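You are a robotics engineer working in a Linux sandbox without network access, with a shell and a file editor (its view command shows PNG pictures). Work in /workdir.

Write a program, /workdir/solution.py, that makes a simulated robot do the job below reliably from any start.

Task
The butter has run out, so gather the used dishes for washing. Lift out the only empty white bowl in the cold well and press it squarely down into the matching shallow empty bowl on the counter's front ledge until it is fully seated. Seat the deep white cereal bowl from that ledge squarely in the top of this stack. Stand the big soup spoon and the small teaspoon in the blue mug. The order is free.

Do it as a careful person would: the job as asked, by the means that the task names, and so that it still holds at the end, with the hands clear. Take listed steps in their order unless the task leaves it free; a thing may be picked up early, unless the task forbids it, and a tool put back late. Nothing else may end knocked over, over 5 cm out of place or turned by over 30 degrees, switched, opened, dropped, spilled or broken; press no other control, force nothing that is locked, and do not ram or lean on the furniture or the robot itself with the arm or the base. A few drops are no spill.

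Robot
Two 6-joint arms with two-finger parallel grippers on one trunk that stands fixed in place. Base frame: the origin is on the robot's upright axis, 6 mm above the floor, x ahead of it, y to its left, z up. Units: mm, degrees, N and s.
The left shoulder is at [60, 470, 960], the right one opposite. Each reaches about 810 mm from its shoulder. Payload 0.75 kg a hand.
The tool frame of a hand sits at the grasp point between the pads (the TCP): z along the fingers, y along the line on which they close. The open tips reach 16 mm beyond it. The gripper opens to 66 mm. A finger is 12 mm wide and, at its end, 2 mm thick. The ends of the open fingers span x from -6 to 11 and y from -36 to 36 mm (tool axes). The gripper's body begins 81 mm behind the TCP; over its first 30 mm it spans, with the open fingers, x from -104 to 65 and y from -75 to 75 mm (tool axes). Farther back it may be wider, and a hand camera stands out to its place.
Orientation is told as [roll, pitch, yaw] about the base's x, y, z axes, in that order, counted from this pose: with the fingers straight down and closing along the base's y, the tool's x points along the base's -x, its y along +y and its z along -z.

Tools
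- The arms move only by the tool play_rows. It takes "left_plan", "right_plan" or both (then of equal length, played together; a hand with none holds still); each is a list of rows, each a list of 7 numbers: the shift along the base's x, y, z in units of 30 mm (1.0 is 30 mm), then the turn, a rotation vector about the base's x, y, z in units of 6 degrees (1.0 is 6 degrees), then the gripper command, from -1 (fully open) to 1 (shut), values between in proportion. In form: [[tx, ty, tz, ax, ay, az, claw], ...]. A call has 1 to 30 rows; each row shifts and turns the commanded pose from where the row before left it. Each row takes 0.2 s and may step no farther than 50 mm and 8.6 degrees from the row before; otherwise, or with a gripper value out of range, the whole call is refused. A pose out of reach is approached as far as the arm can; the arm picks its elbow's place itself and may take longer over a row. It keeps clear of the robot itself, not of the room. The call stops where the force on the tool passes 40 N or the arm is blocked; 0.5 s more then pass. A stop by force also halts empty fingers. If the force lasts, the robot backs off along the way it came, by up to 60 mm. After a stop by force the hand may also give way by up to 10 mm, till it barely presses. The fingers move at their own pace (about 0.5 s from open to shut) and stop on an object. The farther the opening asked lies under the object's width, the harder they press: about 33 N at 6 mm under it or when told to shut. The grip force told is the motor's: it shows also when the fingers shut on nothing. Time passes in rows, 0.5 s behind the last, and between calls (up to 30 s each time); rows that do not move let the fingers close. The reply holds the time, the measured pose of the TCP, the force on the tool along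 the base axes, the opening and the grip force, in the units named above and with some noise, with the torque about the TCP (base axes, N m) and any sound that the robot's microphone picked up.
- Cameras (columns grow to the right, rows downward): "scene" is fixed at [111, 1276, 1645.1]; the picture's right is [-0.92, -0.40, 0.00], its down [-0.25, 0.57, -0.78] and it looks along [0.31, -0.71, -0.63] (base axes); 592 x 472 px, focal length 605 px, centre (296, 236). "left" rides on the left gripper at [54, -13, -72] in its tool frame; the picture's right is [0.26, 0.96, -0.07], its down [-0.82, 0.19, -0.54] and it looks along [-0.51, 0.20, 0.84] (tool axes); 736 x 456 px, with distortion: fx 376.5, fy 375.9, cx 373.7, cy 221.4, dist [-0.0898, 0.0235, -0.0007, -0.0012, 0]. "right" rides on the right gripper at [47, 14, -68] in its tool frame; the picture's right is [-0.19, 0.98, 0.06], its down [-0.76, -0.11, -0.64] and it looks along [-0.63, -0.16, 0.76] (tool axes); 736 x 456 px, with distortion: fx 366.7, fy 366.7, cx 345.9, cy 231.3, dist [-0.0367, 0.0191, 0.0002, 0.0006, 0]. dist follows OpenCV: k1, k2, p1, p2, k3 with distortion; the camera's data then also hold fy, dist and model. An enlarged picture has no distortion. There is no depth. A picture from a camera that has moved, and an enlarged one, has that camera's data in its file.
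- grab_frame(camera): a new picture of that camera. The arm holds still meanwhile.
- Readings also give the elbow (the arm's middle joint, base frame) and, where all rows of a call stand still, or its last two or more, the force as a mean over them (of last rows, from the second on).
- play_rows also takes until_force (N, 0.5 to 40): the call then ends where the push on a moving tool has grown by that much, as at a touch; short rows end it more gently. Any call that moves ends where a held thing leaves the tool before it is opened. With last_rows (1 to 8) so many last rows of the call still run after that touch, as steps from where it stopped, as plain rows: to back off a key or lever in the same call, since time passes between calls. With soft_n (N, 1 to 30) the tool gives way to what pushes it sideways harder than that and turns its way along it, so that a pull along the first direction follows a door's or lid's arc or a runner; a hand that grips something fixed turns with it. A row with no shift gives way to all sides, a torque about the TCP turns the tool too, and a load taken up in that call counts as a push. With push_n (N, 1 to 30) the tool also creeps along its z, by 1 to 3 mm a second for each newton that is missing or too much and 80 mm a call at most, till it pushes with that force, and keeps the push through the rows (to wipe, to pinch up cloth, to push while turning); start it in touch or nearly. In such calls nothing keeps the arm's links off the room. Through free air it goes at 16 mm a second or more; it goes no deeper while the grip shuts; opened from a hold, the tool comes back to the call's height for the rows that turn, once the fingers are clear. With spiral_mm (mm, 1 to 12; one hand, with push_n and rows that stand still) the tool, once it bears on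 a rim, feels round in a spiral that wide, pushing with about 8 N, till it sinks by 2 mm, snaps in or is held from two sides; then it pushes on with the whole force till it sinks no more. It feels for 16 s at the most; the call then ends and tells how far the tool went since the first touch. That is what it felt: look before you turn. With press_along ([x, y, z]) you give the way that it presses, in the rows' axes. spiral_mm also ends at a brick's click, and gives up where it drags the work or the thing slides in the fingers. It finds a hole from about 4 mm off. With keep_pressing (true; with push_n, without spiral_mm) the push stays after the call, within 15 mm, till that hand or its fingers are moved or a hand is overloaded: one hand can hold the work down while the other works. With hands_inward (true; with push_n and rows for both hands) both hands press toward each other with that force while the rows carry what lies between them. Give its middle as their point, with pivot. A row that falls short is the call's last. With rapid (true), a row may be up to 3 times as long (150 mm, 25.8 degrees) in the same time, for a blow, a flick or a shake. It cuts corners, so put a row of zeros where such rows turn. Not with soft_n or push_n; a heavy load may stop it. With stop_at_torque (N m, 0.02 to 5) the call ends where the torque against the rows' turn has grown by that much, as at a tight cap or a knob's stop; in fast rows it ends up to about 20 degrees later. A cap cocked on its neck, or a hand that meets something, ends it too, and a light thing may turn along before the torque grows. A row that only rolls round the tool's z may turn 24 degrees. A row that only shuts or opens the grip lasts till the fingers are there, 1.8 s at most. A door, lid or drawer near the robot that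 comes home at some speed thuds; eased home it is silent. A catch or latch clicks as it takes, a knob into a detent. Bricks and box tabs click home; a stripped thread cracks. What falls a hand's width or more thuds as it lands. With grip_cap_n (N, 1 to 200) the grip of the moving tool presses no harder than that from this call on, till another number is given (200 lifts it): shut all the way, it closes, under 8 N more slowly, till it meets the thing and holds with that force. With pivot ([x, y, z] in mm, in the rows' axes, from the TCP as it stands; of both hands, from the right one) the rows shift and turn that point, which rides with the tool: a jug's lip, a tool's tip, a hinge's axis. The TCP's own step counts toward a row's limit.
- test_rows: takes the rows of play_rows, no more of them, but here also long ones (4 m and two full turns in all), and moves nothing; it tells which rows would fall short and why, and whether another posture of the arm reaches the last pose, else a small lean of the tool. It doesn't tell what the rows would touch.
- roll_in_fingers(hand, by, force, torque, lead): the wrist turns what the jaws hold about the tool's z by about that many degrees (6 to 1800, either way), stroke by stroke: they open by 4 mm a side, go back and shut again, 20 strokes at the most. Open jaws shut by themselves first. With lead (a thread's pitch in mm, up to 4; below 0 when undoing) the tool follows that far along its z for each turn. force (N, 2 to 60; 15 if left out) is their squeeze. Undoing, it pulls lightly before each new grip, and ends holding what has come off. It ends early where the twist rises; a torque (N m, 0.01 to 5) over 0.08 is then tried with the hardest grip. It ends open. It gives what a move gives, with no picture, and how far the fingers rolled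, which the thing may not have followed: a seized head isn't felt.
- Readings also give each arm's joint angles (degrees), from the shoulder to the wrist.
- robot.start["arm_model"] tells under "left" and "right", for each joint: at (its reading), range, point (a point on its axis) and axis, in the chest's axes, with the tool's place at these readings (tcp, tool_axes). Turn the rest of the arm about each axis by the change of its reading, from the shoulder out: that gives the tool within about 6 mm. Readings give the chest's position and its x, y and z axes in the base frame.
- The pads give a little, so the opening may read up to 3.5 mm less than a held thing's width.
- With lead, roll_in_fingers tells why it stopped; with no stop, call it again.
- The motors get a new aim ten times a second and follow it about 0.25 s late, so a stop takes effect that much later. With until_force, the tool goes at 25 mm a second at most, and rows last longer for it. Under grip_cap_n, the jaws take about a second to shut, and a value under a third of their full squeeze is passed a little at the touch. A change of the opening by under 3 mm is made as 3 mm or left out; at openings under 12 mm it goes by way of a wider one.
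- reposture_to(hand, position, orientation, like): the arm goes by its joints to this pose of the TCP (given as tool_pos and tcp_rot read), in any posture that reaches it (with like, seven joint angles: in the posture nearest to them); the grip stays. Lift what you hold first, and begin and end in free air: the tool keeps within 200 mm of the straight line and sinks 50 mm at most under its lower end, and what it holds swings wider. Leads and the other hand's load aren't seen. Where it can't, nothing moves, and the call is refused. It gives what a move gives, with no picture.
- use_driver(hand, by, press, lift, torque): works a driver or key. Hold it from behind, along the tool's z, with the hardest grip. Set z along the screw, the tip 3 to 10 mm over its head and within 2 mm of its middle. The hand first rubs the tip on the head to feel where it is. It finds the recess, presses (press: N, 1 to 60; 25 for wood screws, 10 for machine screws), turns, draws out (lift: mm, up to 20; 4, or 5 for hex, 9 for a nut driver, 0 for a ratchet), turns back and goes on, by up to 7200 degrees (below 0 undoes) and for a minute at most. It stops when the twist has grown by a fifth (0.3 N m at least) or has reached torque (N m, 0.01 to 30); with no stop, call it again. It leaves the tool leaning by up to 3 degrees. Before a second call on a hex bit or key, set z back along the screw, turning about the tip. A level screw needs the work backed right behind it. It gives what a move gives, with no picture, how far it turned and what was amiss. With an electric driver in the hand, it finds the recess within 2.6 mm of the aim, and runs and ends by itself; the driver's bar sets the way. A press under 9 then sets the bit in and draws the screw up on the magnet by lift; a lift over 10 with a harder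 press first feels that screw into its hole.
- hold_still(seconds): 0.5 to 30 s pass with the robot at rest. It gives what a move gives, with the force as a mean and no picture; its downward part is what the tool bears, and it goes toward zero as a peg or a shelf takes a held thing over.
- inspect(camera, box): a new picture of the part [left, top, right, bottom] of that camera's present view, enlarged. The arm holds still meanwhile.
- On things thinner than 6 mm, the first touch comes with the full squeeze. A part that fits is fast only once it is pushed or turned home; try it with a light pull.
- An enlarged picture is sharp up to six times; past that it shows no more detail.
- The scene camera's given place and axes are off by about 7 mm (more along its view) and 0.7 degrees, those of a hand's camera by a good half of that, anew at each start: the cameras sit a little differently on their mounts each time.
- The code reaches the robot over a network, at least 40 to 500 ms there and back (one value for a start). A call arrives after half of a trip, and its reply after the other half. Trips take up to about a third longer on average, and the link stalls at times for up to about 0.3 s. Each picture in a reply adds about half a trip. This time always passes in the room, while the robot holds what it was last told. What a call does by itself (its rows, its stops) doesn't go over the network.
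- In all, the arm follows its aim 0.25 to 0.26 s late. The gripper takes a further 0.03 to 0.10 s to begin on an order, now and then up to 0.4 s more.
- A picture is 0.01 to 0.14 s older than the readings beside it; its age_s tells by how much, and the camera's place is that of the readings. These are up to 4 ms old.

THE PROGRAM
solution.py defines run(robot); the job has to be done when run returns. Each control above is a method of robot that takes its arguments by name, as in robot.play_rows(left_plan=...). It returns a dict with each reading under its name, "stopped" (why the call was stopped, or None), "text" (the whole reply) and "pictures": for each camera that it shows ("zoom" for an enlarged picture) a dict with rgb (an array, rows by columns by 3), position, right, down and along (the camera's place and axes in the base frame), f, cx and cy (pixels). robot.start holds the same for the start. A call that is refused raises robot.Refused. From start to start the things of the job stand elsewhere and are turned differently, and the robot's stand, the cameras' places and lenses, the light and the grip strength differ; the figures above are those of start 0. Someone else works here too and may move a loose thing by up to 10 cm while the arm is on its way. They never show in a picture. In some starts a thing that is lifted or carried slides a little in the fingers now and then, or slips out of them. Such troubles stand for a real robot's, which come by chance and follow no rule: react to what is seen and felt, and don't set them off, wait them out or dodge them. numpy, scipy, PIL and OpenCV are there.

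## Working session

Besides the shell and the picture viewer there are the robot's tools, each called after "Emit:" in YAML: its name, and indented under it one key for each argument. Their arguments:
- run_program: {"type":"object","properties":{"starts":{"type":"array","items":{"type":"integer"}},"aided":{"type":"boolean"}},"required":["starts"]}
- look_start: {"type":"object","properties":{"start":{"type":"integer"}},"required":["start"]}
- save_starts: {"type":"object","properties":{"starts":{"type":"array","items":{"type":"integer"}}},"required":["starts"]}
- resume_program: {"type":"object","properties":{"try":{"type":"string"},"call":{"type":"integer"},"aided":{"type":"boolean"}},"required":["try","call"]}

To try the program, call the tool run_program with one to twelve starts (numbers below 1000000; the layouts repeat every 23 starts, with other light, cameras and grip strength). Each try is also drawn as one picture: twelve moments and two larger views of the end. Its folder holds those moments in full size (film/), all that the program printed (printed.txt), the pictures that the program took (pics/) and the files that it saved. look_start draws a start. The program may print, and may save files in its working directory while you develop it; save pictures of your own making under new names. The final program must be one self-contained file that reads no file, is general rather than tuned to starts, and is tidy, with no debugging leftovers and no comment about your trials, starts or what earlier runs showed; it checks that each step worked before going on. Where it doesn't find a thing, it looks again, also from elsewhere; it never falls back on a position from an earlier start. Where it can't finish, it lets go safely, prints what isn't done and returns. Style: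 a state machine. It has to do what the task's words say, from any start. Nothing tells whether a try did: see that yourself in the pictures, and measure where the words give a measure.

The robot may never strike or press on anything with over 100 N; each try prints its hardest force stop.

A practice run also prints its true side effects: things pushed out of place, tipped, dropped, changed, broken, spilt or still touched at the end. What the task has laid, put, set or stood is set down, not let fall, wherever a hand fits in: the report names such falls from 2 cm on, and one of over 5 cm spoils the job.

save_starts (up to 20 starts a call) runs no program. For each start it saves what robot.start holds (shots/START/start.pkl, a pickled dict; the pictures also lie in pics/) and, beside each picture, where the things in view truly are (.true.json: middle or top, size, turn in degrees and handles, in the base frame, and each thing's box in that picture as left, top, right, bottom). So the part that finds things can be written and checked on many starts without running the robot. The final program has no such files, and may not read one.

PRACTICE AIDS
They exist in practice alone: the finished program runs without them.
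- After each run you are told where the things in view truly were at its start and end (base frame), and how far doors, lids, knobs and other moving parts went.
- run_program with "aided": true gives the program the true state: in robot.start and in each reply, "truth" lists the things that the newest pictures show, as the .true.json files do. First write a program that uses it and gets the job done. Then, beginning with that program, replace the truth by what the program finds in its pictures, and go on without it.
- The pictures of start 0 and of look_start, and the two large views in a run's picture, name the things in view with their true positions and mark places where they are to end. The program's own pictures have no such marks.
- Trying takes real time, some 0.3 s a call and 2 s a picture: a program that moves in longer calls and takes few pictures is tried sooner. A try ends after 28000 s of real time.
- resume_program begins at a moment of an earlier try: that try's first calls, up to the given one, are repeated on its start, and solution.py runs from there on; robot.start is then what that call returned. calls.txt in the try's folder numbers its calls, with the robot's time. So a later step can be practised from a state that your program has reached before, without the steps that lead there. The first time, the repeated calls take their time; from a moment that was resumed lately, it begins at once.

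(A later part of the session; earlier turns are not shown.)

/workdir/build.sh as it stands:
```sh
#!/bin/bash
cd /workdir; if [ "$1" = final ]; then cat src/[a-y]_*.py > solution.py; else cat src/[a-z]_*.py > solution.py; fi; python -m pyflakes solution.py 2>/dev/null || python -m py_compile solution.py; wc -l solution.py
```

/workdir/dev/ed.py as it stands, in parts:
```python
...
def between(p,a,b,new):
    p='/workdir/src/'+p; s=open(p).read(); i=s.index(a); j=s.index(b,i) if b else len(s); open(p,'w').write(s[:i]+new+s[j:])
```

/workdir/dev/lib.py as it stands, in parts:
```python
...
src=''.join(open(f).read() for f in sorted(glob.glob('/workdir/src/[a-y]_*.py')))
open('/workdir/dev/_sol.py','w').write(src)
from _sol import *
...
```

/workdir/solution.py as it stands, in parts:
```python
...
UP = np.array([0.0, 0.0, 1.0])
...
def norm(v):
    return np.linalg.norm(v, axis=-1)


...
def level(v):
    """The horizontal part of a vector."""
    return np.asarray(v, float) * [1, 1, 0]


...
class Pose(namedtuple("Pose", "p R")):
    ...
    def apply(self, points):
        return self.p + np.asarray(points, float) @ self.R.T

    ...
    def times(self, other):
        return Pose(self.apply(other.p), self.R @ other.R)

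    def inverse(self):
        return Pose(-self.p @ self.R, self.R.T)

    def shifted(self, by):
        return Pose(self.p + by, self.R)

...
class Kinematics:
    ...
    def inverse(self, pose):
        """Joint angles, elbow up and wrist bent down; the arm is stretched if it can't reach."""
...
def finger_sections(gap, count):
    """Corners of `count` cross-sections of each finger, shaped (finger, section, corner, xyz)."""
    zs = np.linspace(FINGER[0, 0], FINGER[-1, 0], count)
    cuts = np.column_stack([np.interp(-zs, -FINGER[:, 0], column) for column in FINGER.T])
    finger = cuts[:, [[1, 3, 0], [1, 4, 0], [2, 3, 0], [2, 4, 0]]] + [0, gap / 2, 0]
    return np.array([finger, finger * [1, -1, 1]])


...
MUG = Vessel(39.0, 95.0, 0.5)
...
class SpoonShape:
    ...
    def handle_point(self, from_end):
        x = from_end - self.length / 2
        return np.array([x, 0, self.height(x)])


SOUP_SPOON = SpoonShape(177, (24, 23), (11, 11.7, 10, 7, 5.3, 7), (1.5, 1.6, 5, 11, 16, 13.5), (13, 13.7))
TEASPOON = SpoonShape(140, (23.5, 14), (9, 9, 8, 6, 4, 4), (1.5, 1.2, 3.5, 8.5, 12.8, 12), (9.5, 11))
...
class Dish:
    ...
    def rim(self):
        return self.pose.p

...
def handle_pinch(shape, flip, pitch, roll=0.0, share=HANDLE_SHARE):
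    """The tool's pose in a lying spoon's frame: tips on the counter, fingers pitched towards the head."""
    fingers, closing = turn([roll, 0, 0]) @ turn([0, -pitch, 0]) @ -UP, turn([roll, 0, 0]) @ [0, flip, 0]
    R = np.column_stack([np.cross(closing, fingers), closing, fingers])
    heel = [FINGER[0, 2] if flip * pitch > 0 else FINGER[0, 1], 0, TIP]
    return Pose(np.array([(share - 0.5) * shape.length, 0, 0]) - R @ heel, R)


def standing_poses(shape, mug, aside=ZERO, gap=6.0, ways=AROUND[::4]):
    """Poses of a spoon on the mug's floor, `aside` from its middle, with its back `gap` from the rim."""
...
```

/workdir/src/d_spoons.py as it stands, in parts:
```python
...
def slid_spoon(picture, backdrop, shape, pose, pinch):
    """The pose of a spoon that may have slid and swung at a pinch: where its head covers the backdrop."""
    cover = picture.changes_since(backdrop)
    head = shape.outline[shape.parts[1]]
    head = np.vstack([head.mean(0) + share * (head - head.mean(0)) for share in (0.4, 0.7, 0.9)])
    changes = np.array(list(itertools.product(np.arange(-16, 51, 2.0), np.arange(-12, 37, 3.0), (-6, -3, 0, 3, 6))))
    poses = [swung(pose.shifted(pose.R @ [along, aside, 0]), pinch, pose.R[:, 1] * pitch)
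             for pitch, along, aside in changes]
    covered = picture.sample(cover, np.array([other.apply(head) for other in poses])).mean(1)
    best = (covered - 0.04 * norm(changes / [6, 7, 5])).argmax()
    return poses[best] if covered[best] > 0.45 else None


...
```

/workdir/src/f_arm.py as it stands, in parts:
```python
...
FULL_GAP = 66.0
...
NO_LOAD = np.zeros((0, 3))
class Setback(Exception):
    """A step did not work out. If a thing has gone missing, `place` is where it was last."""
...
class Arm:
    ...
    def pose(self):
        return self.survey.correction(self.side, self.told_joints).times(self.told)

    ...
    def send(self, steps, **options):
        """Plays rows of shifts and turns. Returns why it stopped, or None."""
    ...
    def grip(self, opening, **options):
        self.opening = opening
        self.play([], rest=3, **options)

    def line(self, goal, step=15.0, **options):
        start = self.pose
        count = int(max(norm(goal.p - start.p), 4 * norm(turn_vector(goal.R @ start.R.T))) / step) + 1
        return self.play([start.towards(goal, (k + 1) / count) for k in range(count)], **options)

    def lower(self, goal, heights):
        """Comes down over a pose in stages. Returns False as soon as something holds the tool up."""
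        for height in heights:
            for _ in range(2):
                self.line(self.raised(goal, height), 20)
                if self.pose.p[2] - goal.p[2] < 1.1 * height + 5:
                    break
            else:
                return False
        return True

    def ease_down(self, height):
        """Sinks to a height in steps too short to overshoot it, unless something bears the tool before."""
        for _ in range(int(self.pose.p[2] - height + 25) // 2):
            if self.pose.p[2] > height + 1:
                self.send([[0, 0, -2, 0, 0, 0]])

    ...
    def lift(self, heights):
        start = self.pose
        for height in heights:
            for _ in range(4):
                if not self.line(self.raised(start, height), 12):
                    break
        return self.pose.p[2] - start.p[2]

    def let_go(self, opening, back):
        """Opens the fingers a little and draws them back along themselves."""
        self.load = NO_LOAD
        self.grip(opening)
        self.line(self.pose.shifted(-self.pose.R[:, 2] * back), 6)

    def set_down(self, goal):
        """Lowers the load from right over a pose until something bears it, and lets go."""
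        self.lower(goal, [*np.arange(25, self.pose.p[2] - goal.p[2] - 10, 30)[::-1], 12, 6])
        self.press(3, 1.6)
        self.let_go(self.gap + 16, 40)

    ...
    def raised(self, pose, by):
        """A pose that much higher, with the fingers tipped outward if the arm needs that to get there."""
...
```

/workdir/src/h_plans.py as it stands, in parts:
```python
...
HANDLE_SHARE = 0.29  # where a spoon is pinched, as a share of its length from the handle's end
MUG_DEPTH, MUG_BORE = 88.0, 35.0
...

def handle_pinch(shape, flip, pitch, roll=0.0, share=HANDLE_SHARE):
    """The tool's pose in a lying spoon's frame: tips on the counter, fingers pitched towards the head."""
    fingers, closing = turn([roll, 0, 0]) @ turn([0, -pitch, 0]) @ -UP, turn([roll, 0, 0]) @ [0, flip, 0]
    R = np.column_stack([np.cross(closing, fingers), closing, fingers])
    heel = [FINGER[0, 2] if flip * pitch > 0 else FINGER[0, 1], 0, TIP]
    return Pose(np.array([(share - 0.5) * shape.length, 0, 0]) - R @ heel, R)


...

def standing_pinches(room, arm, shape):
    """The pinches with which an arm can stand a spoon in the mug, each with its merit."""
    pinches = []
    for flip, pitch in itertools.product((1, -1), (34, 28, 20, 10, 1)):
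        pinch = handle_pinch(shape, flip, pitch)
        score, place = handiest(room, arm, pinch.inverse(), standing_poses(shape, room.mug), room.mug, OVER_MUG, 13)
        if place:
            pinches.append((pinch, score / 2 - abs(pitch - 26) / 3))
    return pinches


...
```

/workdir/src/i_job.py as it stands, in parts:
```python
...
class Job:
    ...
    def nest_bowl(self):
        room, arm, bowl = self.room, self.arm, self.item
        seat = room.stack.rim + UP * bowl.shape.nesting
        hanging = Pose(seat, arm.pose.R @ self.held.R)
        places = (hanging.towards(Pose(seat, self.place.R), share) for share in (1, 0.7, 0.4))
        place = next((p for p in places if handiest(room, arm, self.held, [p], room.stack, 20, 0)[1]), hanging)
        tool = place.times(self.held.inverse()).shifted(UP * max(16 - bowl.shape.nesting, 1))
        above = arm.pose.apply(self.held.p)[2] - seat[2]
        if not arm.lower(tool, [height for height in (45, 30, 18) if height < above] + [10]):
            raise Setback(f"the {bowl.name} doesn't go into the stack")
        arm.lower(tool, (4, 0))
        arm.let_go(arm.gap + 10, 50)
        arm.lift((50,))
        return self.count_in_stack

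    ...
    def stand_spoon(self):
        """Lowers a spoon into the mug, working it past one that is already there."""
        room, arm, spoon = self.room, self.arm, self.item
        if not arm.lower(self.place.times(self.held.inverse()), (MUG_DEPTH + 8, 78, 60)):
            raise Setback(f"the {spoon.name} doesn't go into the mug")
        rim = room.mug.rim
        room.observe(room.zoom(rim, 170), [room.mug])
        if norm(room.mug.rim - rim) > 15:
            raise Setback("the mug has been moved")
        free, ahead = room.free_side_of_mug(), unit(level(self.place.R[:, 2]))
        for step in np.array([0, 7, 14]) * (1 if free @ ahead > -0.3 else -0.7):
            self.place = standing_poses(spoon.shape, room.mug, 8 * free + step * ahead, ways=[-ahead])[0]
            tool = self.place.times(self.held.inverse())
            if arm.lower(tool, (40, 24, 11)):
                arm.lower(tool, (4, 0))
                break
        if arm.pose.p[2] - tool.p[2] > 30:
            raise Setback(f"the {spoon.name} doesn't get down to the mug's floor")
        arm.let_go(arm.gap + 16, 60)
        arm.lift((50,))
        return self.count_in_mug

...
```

```bash
cd /workdir && ./build.sh final >/dev/null && cat > /tmp/t.py <<'E'
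import sys; sys.path.insert(0,'/workdir')
from solution import *
class M: rim=np.array([0,0,0.])
for shape,name in ((TEASPOON,'tea'),(SOUP_SPOON,'soup')):
  for share in (0.29,0.24):
    for flip in (1,-1):
        out=[]
        for pitch in (34,28,20,10,1):
            pinch=handle_pinch(shape,flip,pitch,0,share)
            tool=standing_poses(shape,M,ways=[np.array([1.,0,0])])[0].times(pinch)
            pts=tool.apply(finger_sections(22,60).reshape(-1,3))
            on=np.abs(norm(level(pts))-37)<6
            out.append(round(float(pts[on,2].min()),1))
        print(name,share,flip,out, 'handle h',shape.handle_point(share*shape.length)[2].round(1))
E
python /tmp/t.py; grep -h GRASP runs/01[789]*/log.txt | grep -v "relay \[" | awk '{print}' | sed -E 's/.*fingers (\[[^]]*\]).*/\1/' | sort | uniq -c | sort -rn | head; grep -h -A3 "'push_n': 3" runs/019*/log.txt runs/018*/log.txt | grep -A2 -B1 "gap 2[0-9]" | cut -c1-170 | head -30; ./build.sh
```

```text
tea 0.29 1 [7.2, 7.2, 5.3, -2.0, -10.7] handle h 5.1
tea 0.29 -1 [7.2, 7.2, 5.8, -1.4, -9.8] handle h 5.1
tea 0.24 1 [14.0, 14.0, 12.6, 4.9, -3.9] handle h 3.7
tea 0.24 -1 [14.0, 14.0, 13.1, 5.4, -2.9] handle h 3.7
soup 0.29 1 [33.5, 33.5, 22.2, 21.2, 13.6] handle h 6.0
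soup 0.29 -1 [33.5, 33.5, 22.2, 21.2, 14.6] handle h 6.0
soup 0.24 1 [42.2, 31.9, 30.9, 30.0, 22.3] handle h 4.6
soup 0.24 -1 [42.2, 31.9, 30.9, 30.0, 23.3] handle h 4.6
     16 [ 0.5  0.  -0.9]
      7 [ 0.  0. -1.]
      4 [ 0.2  0.  -1. ]
      3 [ 0.3 -0.4 -0.9]
      2 [-0.2 -0.3 -0.9]
      2 [-0.1 -0.3 -0.9]
      2 [ 0.4 -0.4 -0.8]
      2 [ 0.3 -0.2 -0.9]
      2 [ 0.3 -0.1 -0.9]
      2 [ 0.3  0.  -0.9]
     play 61 l 0 {'push_n': 3, 'press_along': [0, 0, -1]} at [692.8 369.2 815.7] err   F [-27.7   2.7   6. ] bend 29 gap 4.0 
     play 62 l 0  at [692.7 368.8 816.6] err   F [17.5 -1.3  0.4] bend 29 gap 20.2 
     play 63 l 7  at [683.9 381.6 845.6] err [ 0.7  0.  -7.7] [-0.1  0.2  0.5] F [31.7 -1.5 -3.9] bend 34 gap 20.2 
STATE recover butter bowl call 63 t 99.9 cpu 8
--
     play 142 l 0 {'push_n': 3, 'press_along': [0, 0, -1]} at [467.2 516.1 945.4] err   F [8.1 3.1 8.7] bend 74 gap 10.1 
     play 143 l 0  at [467.1 516.1 945.2] err   F [2.2 1.1 5.9] bend 74 gap 25.9 
     play 144 l 7  at [472.7 525.8 982.5] err [-0.9 -1.4 -0.5] [-0.1  0.3  0.3] F [-17.5  -5.9  -5.3] bend 67 gap 25.9 
STATE recover cereal bowl call 144 t 231.7 cpu 17
--
--
     play 233 r 0 {'push_n': 3, 'press_along': [0, 0, -1]} at [424.8 -37.2 909.6] err   F [-10.5 -12.3   4.3] bend 32 gap 6.5 
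     play 234 r 0  at [424.5 -37.4 909.7] err   F [2.8 2.2 6.1] bend 32 gap 22.3 
     play 235 r 7  at [423.1 -39.  945.3] err [-1.8 -0.9 -4.4] [-0.2  0.2  0.1] F [-21.8 -26.9  -8.2] bend 25 gap 22.7 
STATE recover teaspoon call 235 t 387.8 cpu 34
--
--
     play 60 r 0 {'push_n': 3, 'press_along': [0, 0, -1]} at [ 659.9 -315.4  811.7] err   F [-13.7  -3.2   5.6] bend 27 gap 9.7 
     play 61 r 0  at [ 655.4 -317.5  800.8] err   F [15.1  6.2  2.1] bend 27 gap 25.6 
     play 62 r 7  at [ 648.  -309.2  838.3] err [ 1.1 -0.9 -0.4] [-0.2  0.1  0.1] F [22.3  8.3 -6.3] bend 28 gap 25.6 
STATE recover butter bowl call 62 t 98.0 cpu 8
--
--
     play 220 r 0 {'push_n': 3, 'press_along': [0, 0, -1]} at [ 347.5 -808.7  913.5] err   F [-0.3 -1.3  8.3] bend 95 gap 6.4 
     play 221 r 0  at [ 347.6 -808.6  913.6] err   F [-2.2  3.3  0.8] bend 95 gap 22.3 
     play 222 r 7  at [ 329.6 -807.7  942. ] err [ 1.2  0.9 -6.8] [1.  0.5 0.4] F [ 0.7  0.2 -9.5] bend 94 gap 22.5 
STATE recover teaspoon call 222 t 367.6 cpu 35
--
--
     play 139 l 0  at [585.7 324.7 917.6] err   F [-5.   2.1  7.6] bend 71 gap 19.8 
2102 solution.py
```

```bash
cd /workdir && cp -r src src_019 && cat > /tmp/e.py <<'E'
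import sys; sys.path.insert(0,'/workdir/dev'); from ed import *
between('f_arm.py','    def lower(self','    def ease_down','''    def lower(self, goal, heights):
        """Comes down over a pose in stages. If something holds the tool up, it eases off and returns False."""
        for height in heights:
            pushed = 0
            for _ in range(2):
                stopped = self.line(self.raised(goal, height), 20)
                short = self.pose.p[2] - goal.p[2] - height
                if short < 0.1 * height + 5:
                    break
                pushed = 0 if stopped else pushed + short
            else:
                self.send([[0, 0, pushed / 4, 0, 0, 0]] * 4)
                return False
        return True

''')
sub('f_arm.py','''    def let_go(self, opening, back):
        """Opens the fingers a little and draws them back along themselves."""
        self.load = NO_LOAD
        self.grip(opening)
        self.line(self.pose.shifted(-self.pose.R[:, 2] * back), 6)
''','''    def let_go(self, wider, back, up=0):
        """Opens the fingers a little and draws them back along themselves."""
        self.load = NO_LOAD
        self.grip(min(self.gap + wider, FULL_GAP))
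        self.line(self.pose.shifted(UP * up - self.pose.R[:, 2] * back), 6)
''')
sub('f_arm.py','self.let_go(self.gap + 16, 40)','self.let_go(16, 40)')
sub('i_job.py','arm.let_go(arm.gap + 10, 50)','arm.let_go(10, 50)')
between('i_job.py','        for step in np.array([0, 7, 14])','        arm.lift((50,))\n        return self.count_in_mug','''        onward = ahead if free @ ahead > -0.3 else -0.7 * ahead
        for step, near_enough in ((0, 12), (7, 16), (14, 25), (-14, 25), (14, 42)):
            self.place = standing_poses(spoon.shape, room.mug, 8 * free + step * onward, ways=[-ahead])[0]
            tool = clear_of_rim(self.place.times(self.held.inverse()), room.mug)
            arm.lower(tool, (40, 24, 11, 4, 0))
            if arm.pose.p[2] - tool.p[2] < near_enough:
                break
        else:
            raise Setback(f"the {spoon.name} doesn't get down to the mug's floor")
        arm.let_go(16, 60, 20)
''')
sub('h_plans.py','''def standing_pinches(room, arm, shape):''','''def clear_of_rim(tool, mug):
    """The tool's pose, raised if its fingers would come down on the mug's rim."""
    points = tool.apply(finger_sections(20, 60).reshape(-1, 3)) - mug.rim
    over_wall = np.abs(norm(level(points)) - (MUG.radius + MUG_BORE) / 2) < 6
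    return tool.shifted(UP * np.max(3 - points[over_wall, 2], initial=0))


def standing_pinches(room, arm, shape):''')
sub('h_plans.py','''        pinch = handle_pinch(shape, flip, pitch)
''','''        pinch = handle_pinch(shape, flip, pitch, 0, HANDLE_SHARE - 0.04 * (pitch < 15))
''')
sub('h_plans.py','def handle_pinch(shape, flip, pitch, roll=0.0, share=HANDLE_SHARE):','def handle_pinch(shape, flip, pitch, roll, share):')
sub('d_spoons.py','np.arange(-16, 51, 2.0)','np.arange(-16, 71, 2.0)')
E
python /tmp/e.py && ./build.sh && grep -n -A28 "def stand_spoon" solution.py && tail -12 solution.py
```

```text
2114 solution.py
1922:    def stand_spoon(self):
1923-        """Lowers a spoon into the mug, working it past one that is already there."""
1924-        room, arm, spoon = self.room, self.arm, self.item
1925-        if not arm.lower(self.place.times(self.held.inverse()), (MUG_DEPTH + 8, 78, 60)):
1926-            raise Setback(f"the {spoon.name} doesn't go into the mug")
1927-        rim = room.mug.rim
1928-        room.observe(room.zoom(rim, 170), [room.mug])
1929-        if norm(room.mug.rim - rim) > 15:
1930-            raise Setback("the mug has been moved")
1931-        free, ahead = room.free_side_of_mug(), unit(level(self.place.R[:, 2]))
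1932-        onward = ahead if free @ ahead > -0.3 else -0.7 * ahead
1933-        for step, near_enough in ((0, 12), (7, 16), (14, 25), (-14, 25), (14, 42)):
1934-            self.place = standing_poses(spoon.shape, room.mug, 8 * free + step * onward, ways=[-ahead])[0]
1935-            tool = clear_of_rim(self.place.times(self.held.inverse()), room.mug)
1936-            arm.lower(tool, (40, 24, 11, 4, 0))
1937-            if arm.pose.p[2] - tool.p[2] < near_enough:
1938-                break
1939-        else:
1940-            raise Setback(f"the {spoon.name} doesn't get down to the mug's floor")
1941-        arm.let_go(16, 60, 20)
1942-        arm.lift((50,))
1943-        return self.count_in_mug
1944-
1945-    def count_in_mug(self):
1946-        self.item.pose, self.item.in_mug = self.place, True
1947-        self.todo[self.item] = self.check_spoon
1948-        return self.check_spoon
1949-
1950-    def check_spoon(self):
SKIP_BOWLS=False
FAULTS={}
def faulty(name):
    f=getattr(Job,name)
    def g(self):
        key=(name,self.item.name)
        if FAULTS.get(key,0)>0:
            FAULTS[key]-=1; log('SETBACK injected',key); raise Setback('injected')
        return f(self)
    setattr(Job,name,g)
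for n in ('nest_bowl','stand_spoon'): faulty(n)
```

Emit:
run_program:
  starts: [53,54,55,56,57,58,59,60,61,62]
  aided: true

```text
start 53: the program ran to its end; ended at 346 s after 187 calls; force stops 1, the hardest at 40 N; side effects: none; picture: runs/020_start53/film.png
truly, at the start (base frame, mm): butter bowl middle [617.0, -295.0, 798.0], turned -94.0 degrees; spare bowl top [460.0, -340.0, 913.0], turned -15.0 degrees; cereal bowl middle [456.0, -135.0, 941.0], turned -128.0 degrees; butter bowl top [617.0, -295.0, 779.0], turned -94.0 degrees; soup spoon middle [256.0, -448.0, 917.0], turned 93.0 degrees; teaspoon middle [353.0, -819.0, 914.0], turned 141.0 degrees; side plate middle [443.0, 364.0, 948.0], turned -156.0 degrees; side plate middle [443.0, 365.0, 942.0], turned -161.0 degrees; side plate middle [443.0, 364.0, 936.0], turned -150.0 degrees; side plate middle [443.0, 364.0, 930.0], turned -149.0 degrees; side plate middle [444.0, 364.0, 924.0], turned -155.0 degrees; spare bowl middle [460.0, -340.0, 932.0], turned -15.0 degrees; side plate middle [443.0, 365.0, 917.0], turned -169.0 degrees; mug middle [418.0, -534.0, 955.0], turned -74.0 degrees; plate cupboard drawer middle [505.0, 427.0, 787.0], slid to 0.0 (shut 0.0, open 475.0); side plate middle [675.0, 477.0, 917.0], turned -94.0 degrees
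truly, at the end (base frame, mm): butter bowl middle [460.0, -342.0, 941.0], turned -95.0 degrees; spare bowl top [460.0, -342.0, 913.0], turned -15.0 degrees; cereal bowl middle [460.0, -342.0, 956.0], turned 40.0 degrees; butter bowl top [460.0, -342.0, 922.0], turned -95.0 degrees; soup spoon middle [424.0, -549.0, 995.0], turned 126.0 degrees; teaspoon middle [423.0, -492.0, 981.0], turned -111.0 degrees; mug middle [418.0, -534.0, 955.0], turned -74.0 degrees; side plate middle [443.0, 364.0, 948.0], turned -156.0 degrees; side plate middle [443.0, 365.0, 942.0], turned -161.0 degrees; side plate middle [443.0, 364.0, 936.0], turned -150.0 degrees; side plate middle [443.0, 364.0, 930.0], turned -149.0 degrees; side plate middle [444.0, 364.0, 924.0], turned -155.0 degrees; side plate middle [443.0, 365.0, 917.0], turned -169.0 degrees; spare bowl middle [460.0, -342.0, 932.0], turned -15.0 degrees; foil lid middle [561.0, -489.0, 835.0], its own corners [[532.0, -491.0, 837.0], [569.0, -518.0, 844.0], [590.0, -486.0, 833.0], [554.0, -462.0, 827.0]], 100% lying open; foil lid middle [584.0, -448.0, 839.0], its own corners [[559.0, -447.0, 824.0], [573.0, -464.0, 863.0], [608.0, -448.0, 854.0], [593.0, -432.0, 816.0]], 65% lying open
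truly, parts that move: plate cupboard drawer slides from 0 (shut) to 475 (open) mm: 0 at the start, 0 to 0 on the way, 0 at the end; kitchen scale tare button slides from 0 (shut) to 2 (open) mm: -0 at the start, -0 to -0 on the way, -0 at the end; fridge thermostat turns from -75 (shut) to 75 (open) degrees: -25 at the start, -25 to -25 on the way, -25 at the end; fridge switch turns from -10 (shut) to 10 (open) degrees: 10 at the start, 10 to 10 on the way, 10 at the end
All done.

start 54: the program ran to its end; ended at 408 s after 262 calls; force stops 17, the hardest at 40 N; side effects: none; picture: runs/020_start54/film.png
truly, at the start (base frame, mm): butter bowl middle [707.0, 335.0, 781.0], turned -89.0 degrees; spare bowl top [506.0, 290.0, 896.0], turned -90.0 degrees; cereal bowl middle [536.0, 475.0, 924.0], turned -101.0 degrees; butter bowl top [707.0, 335.0, 762.0], turned -89.0 degrees; soup spoon middle [517.0, -135.0, 899.0], turned 77.0 degrees; teaspoon middle [379.0, 11.0, 897.0], turned -81.0 degrees; spare bowl middle [506.0, 290.0, 915.0], turned -90.0 degrees; mug middle [539.0, 134.0, 937.0], turned -105.0 degrees; cold well thermostat middle [344.0, 539.0, 780.0], turned to -25.0 degrees (shut -75.0, open 75.0); kitchen scale tare button middle [640.0, -454.0, 909.0], slid to -0.0 (shut 0.0, open 2.0); glass cupboard drawer middle [498.0, -518.0, 770.0], slid to 0.0 (shut 0.0, open 475.0); cooling switch middle [356.0, 623.0, 783.0], turned to 10.0 degrees (shut -10.0, open 10.0)
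truly, at the end (base frame, mm): butter bowl middle [500.0, 292.0, 923.0], turned -27.0 degrees; spare bowl top [500.0, 292.0, 896.0], turned -87.0 degrees; cereal bowl middle [500.0, 293.0, 939.0], turned -128.0 degrees; butter bowl top [500.0, 292.0, 905.0], turned -27.0 degrees; soup spoon middle [550.0, 119.0, 976.0], turned 110.0 degrees; teaspoon middle [572.0, 160.0, 965.0], turned -152.0 degrees; spare bowl middle [500.0, 292.0, 915.0], turned -87.0 degrees; kitchen scale tare button middle [640.0, -454.0, 909.0], slid to -0.0 (shut 0.0, open 2.0); glass cupboard drawer middle [498.0, -518.0, 770.0], slid to 0.0 (shut 0.0, open 475.0)
truly, parts that move: cold well thermostat turns from -75 (shut) to 75 (open) degrees: -25 at the start, -25 to -25 on the way, -25 at the end; kitchen scale tare button slides from 0 (shut) to 2 (open) mm: -0 at the start, -0 to -0 on the way, -0 at the end; glass cupboard drawer slides from 0 (shut) to 475 (open) mm: 0 at the start, 0 to 0 on the way, 0 at the end; cooling switch turns from -10 (shut) to 10 (open) degrees: 10 at the start, 10 to 10 on the way, 10 at the end; fridge thermostat turns from -75 (shut) to 75 (open) degrees: -25 at the start, -25 to -25 on the way, -25 at the end
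All done.

start 55: the program ran to its end; ended at 385 s after 201 calls; force stops 1, the hardest at 40 N; side effects: none; picture: runs/020_start55/film.png
truly, at the start (base frame, mm): butter bowl middle [748.0, 486.0, 794.0], turned -95.0 degrees; spare bowl top [562.0, 470.0, 909.0], turned -86.0 degrees; cereal bowl middle [612.0, 646.0, 937.0], turned 80.0 degrees; butter bowl top [748.0, 486.0, 775.0], turned -95.0 degrees; soup spoon middle [406.0, 224.0, 912.0], turned -99.0 degrees; teaspoon middle [538.0, 80.0, 910.0], turned 165.0 degrees; mug middle [537.0, 307.0, 950.0], turned -26.0 degrees; mug middle [578.0, -581.0, 950.0], turned -117.0 degrees; fridge switch middle [341.0, 282.0, 795.0], turned to 10.0 degrees (shut -10.0, open 10.0); tumbler middle [470.0, -730.0, 945.0], turned -97.0 degrees; fridge thermostat middle [323.0, 198.0, 793.0], turned to -25.0 degrees (shut -75.0, open 75.0); spare bowl middle [562.0, 470.0, 928.0], turned -86.0 degrees; glass cupboard drawer middle [483.0, -349.0, 782.0], slid to 0.0 (shut 0.0, open 475.0)
truly, at the end (base frame, mm): butter bowl middle [559.0, 472.0, 937.0], turned -18.0 degrees; spare bowl top [559.0, 472.0, 909.0], turned -82.0 degrees; cereal bowl middle [559.0, 472.0, 953.0], turned 58.0 degrees; butter bowl top [559.0, 472.0, 919.0], turned -18.0 degrees; soup spoon middle [539.0, 285.0, 990.0], turned 137.0 degrees; teaspoon middle [537.0, 338.0, 978.0], turned -127.0 degrees; spare bowl middle [559.0, 472.0, 928.0], turned -82.0 degrees; mug middle [537.0, 307.0, 950.0], turned -26.0 degrees; mug middle [578.0, -581.0, 950.0], turned -117.0 degrees; tumbler middle [470.0, -730.0, 945.0], turned -97.0 degrees
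truly, parts that move: fridge switch turns from -10 (shut) to 10 (open) degrees: 10 at the start, 10 to 10 on the way, 10 at the end; fridge thermostat turns from -75 (shut) to 75 (open) degrees: -25 at the start, -25 to -25 on the way, -25 at the end; glass cupboard drawer slides from 0 (shut) to 475 (open) mm: 0 at the start, 0 to 0 on the way, 0 at the end
All done.

start 56: the program ran to its end; ended at 430 s after 216 calls; force stops 1, the hardest at 40 N; side effects: none; picture: runs/020_start56/film.png
truly, at the start (base frame, mm): butter bowl middle [611.0, -325.0, 789.0], turned -96.0 degrees; spare bowl top [402.0, -355.0, 904.0], turned -99.0 degrees; cereal bowl middle [422.0, -171.0, 932.0], turned -127.0 degrees; butter bowl top [611.0, -325.0, 770.0], turned -96.0 degrees; soup spoon middle [416.0, -848.0, 907.0], turned 90.0 degrees; mug top [332.0, -558.0, 905.0], turned -150.0 degrees; teaspoon middle [312.0, -413.0, 905.0], turned -80.0 degrees; mug middle [317.0, -567.0, 945.0], turned -150.0 degrees; side plate middle [374.0, 311.0, 939.0], turned -41.0 degrees; side plate middle [374.0, 311.0, 932.0], turned -46.0 degrees; side plate middle [374.0, 311.0, 926.0], turned -34.0 degrees; side plate middle [374.0, 311.0, 920.0], turned -34.0 degrees; side plate middle [374.0, 311.0, 914.0], turned -40.0 degrees; spare bowl middle [402.0, -355.0, 923.0], turned -99.0 degrees; side plate middle [374.0, 311.0, 908.0], turned -54.0 degrees; plate cupboard drawer middle [490.0, 401.0, 777.0], slid to 0.0 (shut 0.0, open 475.0)
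truly, at the end (base frame, mm): butter bowl middle [395.0, -349.0, 931.0], turned -36.0 degrees; spare bowl top [395.0, -349.0, 904.0], turned -96.0 degrees; cereal bowl middle [396.0, -349.0, 947.0], turned -165.0 degrees; butter bowl top [395.0, -349.0, 912.0], turned -36.0 degrees; soup spoon middle [351.0, -542.0, 978.0], turned -145.0 degrees; mug top [332.0, -558.0, 905.0], turned -150.0 degrees; teaspoon middle [356.0, -547.0, 971.0], turned -162.0 degrees; mug middle [317.0, -567.0, 945.0], turned -150.0 degrees; side plate middle [374.0, 311.0, 939.0], turned -41.0 degrees; spare bowl middle [395.0, -349.0, 923.0], turned -96.0 degrees; side plate middle [374.0, 311.0, 932.0], turned -46.0 degrees; side plate middle [374.0, 311.0, 926.0], turned -34.0 degrees; side plate middle [374.0, 311.0, 920.0], turned -34.0 degrees; side plate middle [374.0, 311.0, 914.0], turned -40.0 degrees; side plate middle [374.0, 311.0, 908.0], turned -54.0 degrees; fridge thermostat middle [215.0, -641.0, 788.0], turned to -25.0 degrees (shut -75.0, open 75.0)
truly, parts that move: plate cupboard drawer slides from 0 (shut) to 475 (open) mm: 0 at the start, 0 to 0 on the way, 0 at the end; fridge switch turns from -10 (shut) to 10 (open) degrees: 10 at the start, 10 to 10 on the way, 10 at the end; fridge thermostat turns from -75 (shut) to 75 (open) degrees: -25 at the start, -25 to -25 on the way, -25 at the end; cold well thermostat turns from -75 (shut) to 75 (open) degrees: -25 at the start, -25 to -25 on the way, -25 at the end; kitchen scale tare button slides from 0 (shut) to 2 (open) mm: -0 at the start, -0 to -0 on the way, -0 at the end
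Setback: the teaspoon is not seen where it was
All done.

start 57: the program ran to its end; ended at 362 s after 217 calls; force stops 3, the hardest at 40 N; side effects: none; picture: runs/020_start57/film.png
truly, at the start (base frame, mm): butter bowl middle [622.0, 350.0, 798.0], turned -89.0 degrees; spare bowl top [448.0, 286.0, 913.0], turned -176.0 degrees; cereal bowl middle [455.0, 481.0, 941.0], turned 119.0 degrees; butter bowl top [622.0, 350.0, 779.0], turned -89.0 degrees; soup spoon middle [478.0, -44.0, 916.0], turned 21.0 degrees; mug top [517.0, 92.0, 914.0], turned 76.0 degrees; teaspoon middle [391.0, 80.0, 914.0], turned -176.0 degrees; spare bowl middle [448.0, 286.0, 932.0], turned -176.0 degrees; mug middle [522.0, 110.0, 954.0], turned 76.0 degrees; kitchen scale tare button middle [625.0, -441.0, 926.0], slid to -0.0 (shut 0.0, open 2.0); cold well thermostat middle [230.0, 494.0, 797.0], turned to -25.0 degrees (shut -75.0, open 75.0)
truly, at the end (base frame, mm): butter bowl middle [449.0, 286.0, 940.0], turned -34.0 degrees; cereal bowl middle [449.0, 286.0, 956.0], turned 109.0 degrees; soup spoon middle [522.0, 59.0, 993.0], turned 114.0 degrees; mug top [517.0, 92.0, 914.0], turned 76.0 degrees; teaspoon middle [539.0, 107.0, 980.0], turned -173.0 degrees; spare bowl middle [449.0, 286.0, 932.0], turned -174.0 degrees; kitchen scale tare button middle [625.0, -441.0, 926.0], slid to -0.0 (shut 0.0, open 2.0)
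truly, parts that move: kitchen scale tare button slides from 0 (shut) to 2 (open) mm: -0 at the start, -0 to -0 on the way, -0 at the end; cold well thermostat turns from -75 (shut) to 75 (open) degrees: -25 at the start, -25 to -25 on the way, -25 at the end
Setback: the left hand has lost its hold
All done.

start 58: the program ran to its end; ended at 392 s after 186 calls; force stops 0; side effects: none; picture: runs/020_start58/film.png
truly, at the start (base frame, mm): butter bowl middle [619.0, 333.0, 788.0], turned -86.0 degrees; spare bowl top [450.0, 312.0, 903.0], turned -90.0 degrees; cereal bowl middle [437.0, 481.0, 931.0], turned -95.0 degrees; butter bowl top [619.0, 333.0, 769.0], turned -86.0 degrees; soup spoon middle [302.0, 6.0, 906.0], turned 71.0 degrees; teaspoon middle [339.0, -176.0, 904.0], turned 31.0 degrees; spare bowl middle [450.0, 312.0, 922.0], turned -90.0 degrees; kitchen scale tare button middle [489.0, -378.0, 916.0], slid to -0.0 (shut 0.0, open 2.0); mug middle [454.0, 145.0, 945.0], turned 54.0 degrees; kitchen scale middle [591.0, -372.0, 906.0], turned -119.0 degrees; cold well thermostat middle [248.0, 518.0, 787.0], turned to -25.0 degrees (shut -75.0, open 75.0); glass cupboard drawer middle [466.0, -528.0, 777.0], slid to 0.0 (shut 0.0, open 475.0); cooling switch middle [256.0, 603.0, 790.0], turned to 10.0 degrees (shut -10.0, open 10.0)
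truly, at the end (base frame, mm): butter bowl middle [447.0, 314.0, 930.0], turned -11.0 degrees; spare bowl top [447.0, 314.0, 903.0], turned -91.0 degrees; cereal bowl middle [447.0, 313.0, 946.0], turned -58.0 degrees; butter bowl top [447.0, 314.0, 912.0], turned -11.0 degrees; soup spoon middle [470.0, 139.0, 980.0], turned -152.0 degrees; teaspoon middle [456.0, 153.0, 971.0], turned -107.0 degrees; kitchen scale tare button middle [489.0, -378.0, 916.0], slid to -0.0 (shut 0.0, open 2.0); spare bowl middle [447.0, 314.0, 922.0], turned -91.0 degrees; kitchen scale middle [591.0, -372.0, 906.0], turned -119.0 degrees; glass cupboard drawer middle [466.0, -528.0, 777.0], slid to 0.0 (shut 0.0, open 475.0); mug middle [454.0, 145.0, 945.0], turned 54.0 degrees
truly, parts that move: kitchen scale tare button slides from 0 (shut) to 2 (open) mm: -0 at the start, -0 to -0 on the way, -0 at the end; cold well thermostat turns from -75 (shut) to 75 (open) degrees: -25 at the start, -25 to -25 on the way, -25 at the end; glass cupboard drawer slides from 0 (shut) to 475 (open) mm: 0 at the start, 0 to 0 on the way, 0 at the end; cooling switch turns from -10 (shut) to 10 (open) degrees: 10 at the start, 10 to 10 on the way, 10 at the end; canopy light switch turns from -10 (shut) to 10 (open) degrees: 10 at the start, 10 to 10 on the way, 10 at the end; fridge thermostat turns from -75 (shut) to 75 (open) degrees: -25 at the start, -25 to -25 on the way, -25 at the end
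Setback: the teaspoon is not seen where it was
All done.

start 59: the program ran to its end; ended at 313 s after 175 calls; force stops 0; side effects: none; picture: runs/020_start59/film.png
truly, at the start (base frame, mm): butter bowl middle [656.0, 171.0, 784.0], turned -85.0 degrees; spare bowl top [442.0, 135.0, 899.0], turned -86.0 degrees; cereal bowl middle [439.0, 309.0, 927.0], turned 28.0 degrees; butter bowl top [656.0, 171.0, 765.0], turned -85.0 degrees; soup spoon middle [348.0, -107.0, 902.0], turned 179.0 degrees; mug top [520.0, -82.0, 900.0], turned 180.0 degrees; teaspoon middle [527.0, -257.0, 900.0], turned 94.0 degrees; side plate middle [394.0, 840.0, 934.0], turned -94.0 degrees; side plate middle [394.0, 840.0, 928.0], turned -99.0 degrees; side plate middle [394.0, 840.0, 922.0], turned -87.0 degrees; side plate middle [394.0, 840.0, 915.0], turned -87.0 degrees; side plate middle [394.0, 840.0, 909.0], turned -93.0 degrees; side plate middle [394.0, 840.0, 903.0], turned -107.0 degrees; mug middle [502.0, -82.0, 941.0], turned 180.0 degrees; spare bowl middle [442.0, 135.0, 918.0], turned -86.0 degrees; fridge thermostat middle [268.0, -167.0, 783.0], turned to -25.0 degrees (shut -75.0, open 75.0)
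truly, at the end (base frame, mm): butter bowl middle [444.0, 137.0, 926.0], turned -126.0 degrees; spare bowl top [444.0, 137.0, 899.0], turned -86.0 degrees; cereal bowl middle [444.0, 136.0, 942.0], turned 1.0 degrees; butter bowl top [444.0, 137.0, 908.0], turned -126.0 degrees; soup spoon middle [544.0, -81.0, 973.0], turned -166.0 degrees; mug top [520.0, -82.0, 900.0], turned 180.0 degrees; teaspoon middle [543.0, -72.0, 966.0], turned -167.0 degrees; kitchen scale tare button middle [527.0, -507.0, 912.0], slid to -0.0 (shut 0.0, open 2.0); kitchen scale middle [629.0, -507.0, 902.0], turned -122.0 degrees; spare bowl middle [444.0, 137.0, 918.0], turned -86.0 degrees; side plate middle [394.0, 840.0, 934.0], turned -94.0 degrees; side plate middle [394.0, 840.0, 928.0], turned -99.0 degrees
truly, parts that move: fridge thermostat turns from -75 (shut) to 75 (open) degrees: -25 at the start, -25 to -25 on the way, -25 at the end; kitchen scale tare button slides from 0 (shut) to 2 (open) mm: -0 at the start, -0 to -0 on the way, -0 at the end; plate cupboard drawer slides from 0 (shut) to 475 (open) mm: 0 at the start, 0 to 0 on the way, 0 at the end
All done.

start 60: the program ran to its end; ended at 363 s after 191 calls; force stops 0; side effects: none; picture: runs/020_start60/film.png
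truly, at the start (base frame, mm): butter bowl middle [636.0, 407.0, 794.0], turned -88.0 degrees; spare bowl top [474.0, 359.0, 909.0], turned 179.0 degrees; cereal bowl middle [437.0, 520.0, 937.0], turned -83.0 degrees; butter bowl top [636.0, 407.0, 775.0], turned -88.0 degrees; soup spoon middle [347.0, 143.0, 912.0], turned -113.0 degrees; teaspoon middle [478.0, -105.0, 910.0], turned -49.0 degrees; spare bowl middle [474.0, 359.0, 928.0], turned 179.0 degrees; mug middle [477.0, 112.0, 950.0], turned -74.0 degrees; fridge switch middle [281.0, 129.0, 795.0], turned to 10.0 degrees (shut -10.0, open 10.0); kitchen scale tare button middle [575.0, -253.0, 922.0], slid to -0.0 (shut 0.0, open 2.0); glass cupboard drawer middle [528.0, -469.0, 782.0], slid to 0.0 (shut 0.0, open 475.0); cold well thermostat middle [251.0, 563.0, 793.0], turned to -25.0 degrees (shut -75.0, open 75.0)
truly, at the end (base frame, mm): butter bowl middle [469.0, 359.0, 936.0], turned -21.0 degrees; spare bowl top [469.0, 359.0, 909.0], turned 179.0 degrees; cereal bowl middle [469.0, 359.0, 952.0], turned 171.0 degrees; butter bowl top [469.0, 359.0, 917.0], turned -21.0 degrees; soup spoon middle [504.0, 118.0, 990.0], turned 168.0 degrees; mug top [472.0, 129.0, 910.0], turned -74.0 degrees; teaspoon middle [498.0, 143.0, 978.0], turned -148.0 degrees; spare bowl middle [469.0, 359.0, 928.0], turned 179.0 degrees; kitchen scale tare button middle [575.0, -253.0, 922.0], slid to -0.0 (shut 0.0, open 2.0); glass cupboard drawer middle [528.0, -469.0, 782.0], slid to 0.0 (shut 0.0, open 475.0); mug middle [477.0, 112.0, 950.0], turned -74.0 degrees
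truly, parts that move: fridge switch turns from -10 (shut) to 10 (open) degrees: 10 at the start, 10 to 10 on the way, 10 at the end; kitchen scale tare button slides from 0 (shut) to 2 (open) mm: -0 at the start, -0 to -0 on the way, -0 at the end; glass cupboard drawer slides from 0 (shut) to 475 (open) mm: 0 at the start, 0 to 0 on the way, 0 at the end; cold well thermostat turns from -75 (shut) to 75 (open) degrees: -25 at the start, -25 to -25 on the way, -25 at the end
Setback: the teaspoon is not seen where it was
All done.

start 61: the program ran to its end; ended at 286 s after 186 calls; force stops 3, the hardest at 40 N; side effects: none; picture: runs/020_start61/film.png
truly, at the start (base frame, mm): butter bowl middle [641.0, 255.0, 799.0], turned -82.0 degrees; spare bowl top [461.0, 204.0, 914.0], turned 109.0 degrees; cereal bowl middle [458.0, 387.0, 942.0], turned 112.0 degrees; butter bowl top [641.0, 255.0, 780.0], turned -82.0 degrees; soup spoon middle [396.0, -105.0, 918.0], turned 102.0 degrees; teaspoon middle [493.0, -207.0, 915.0], turned -62.0 degrees; spare bowl middle [461.0, 204.0, 933.0], turned 109.0 degrees; cold well thermostat middle [246.0, 420.0, 798.0], turned to -25.0 degrees (shut -75.0, open 75.0); mug middle [507.0, -61.0, 956.0], turned -170.0 degrees; cooling switch middle [250.0, 506.0, 801.0], turned to 10.0 degrees (shut -10.0, open 10.0); foil lid middle [611.0, 129.0, 834.0], its own corners [[589.0, 148.0, 827.0], [597.0, 103.0, 824.0], [632.0, 111.0, 840.0], [623.0, 154.0, 843.0]], 100% lying open; glass cupboard drawer middle [503.0, -616.0, 788.0], slid to 0.0 (shut 0.0, open 475.0); foil lid middle [613.0, 99.0, 840.0], its own corners [[588.0, 97.0, 825.0], [604.0, 82.0, 864.0], [637.0, 101.0, 855.0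], [620.0, 116.0, 818.0]], 64% lying open
truly, at the end (base frame, mm): butter bowl middle [457.0, 207.0, 943.0], turned -48.0 degrees; spare bowl top [457.0, 207.0, 914.0], turned 107.0 degrees; cereal bowl middle [457.0, 207.0, 959.0], turned -179.0 degrees; butter bowl top [457.0, 207.0, 924.0], turned -48.0 degrees; soup spoon middle [551.0, -53.0, 990.0], turned -151.0 degrees; mug top [525.0, -58.0, 915.0], turned -170.0 degrees; teaspoon middle [530.0, -34.0, 981.0], turned -77.0 degrees; spare bowl middle [457.0, 207.0, 933.0], turned 107.0 degrees
truly, parts that move: cold well thermostat turns from -75 (shut) to 75 (open) degrees: -25 at the start, -25 to -25 on the way, -25 at the end; cooling switch turns from -10 (shut) to 10 (open) degrees: 10 at the start, 10 to 10 on the way, 10 at the end; glass cupboard drawer slides from 0 (shut) to 475 (open) mm: 0 at the start, 0 to 0 on the way, 0 at the end
All done.

start 62: the program ran to its end; ended at 361 s after 219 calls; force stops 1, the hardest at 40 N; side effects: none; picture: runs/020_start62/film.png
truly, at the start (base frame, mm): butter bowl middle [641.0, 556.0, 784.0], turned -84.0 degrees; spare bowl top [438.0, 483.0, 899.0], turned -86.0 degrees; cereal bowl middle [425.0, 677.0, 927.0], turned 51.0 degrees; butter bowl top [641.0, 556.0, 765.0], turned -84.0 degrees; soup spoon middle [344.0, 301.0, 902.0], turned -78.0 degrees; teaspoon middle [510.0, 37.0, 900.0], turned 26.0 degrees; spare bowl middle [438.0, 483.0, 918.0], turned -86.0 degrees; mug middle [536.0, 236.0, 940.0], turned 74.0 degrees
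truly, at the end (base frame, mm): butter bowl middle [433.0, 489.0, 926.0], turned -41.0 degrees; cereal bowl middle [433.0, 489.0, 942.0], turned -56.0 degrees; soup spoon middle [523.0, 189.0, 978.0], turned 87.0 degrees; mug top [531.0, 219.0, 900.0], turned 74.0 degrees; teaspoon middle [553.0, 229.0, 966.0], turned 165.0 degrees; spare bowl middle [433.0, 489.0, 918.0], turned -81.0 degrees; mug middle [536.0, 236.0, 940.0], turned 74.0 degrees
truly, parts that move: cold well thermostat turns from -75 (shut) to 75 (open) degrees: -25 at the start, -25 to -25 on the way, -25 at the end; kitchen scale tare button slides from 0 (shut) to 2 (open) mm: -0 at the start, -0 to -0 on the way, -0 at the end; glass cupboard drawer slides from 0 (shut) to 475 (open) mm: 0 at the start, 0 to 0 on the way, 0 at the end; fridge thermostat turns from -75 (shut) to 75 (open) degrees: -25 at the start, -25 to -25 on the way, -25 at the end
Setback: the teaspoon is not seen where it was
Setback: the left hand has lost its hold
Setback: the teaspoon is not seen where it was
All done.
```

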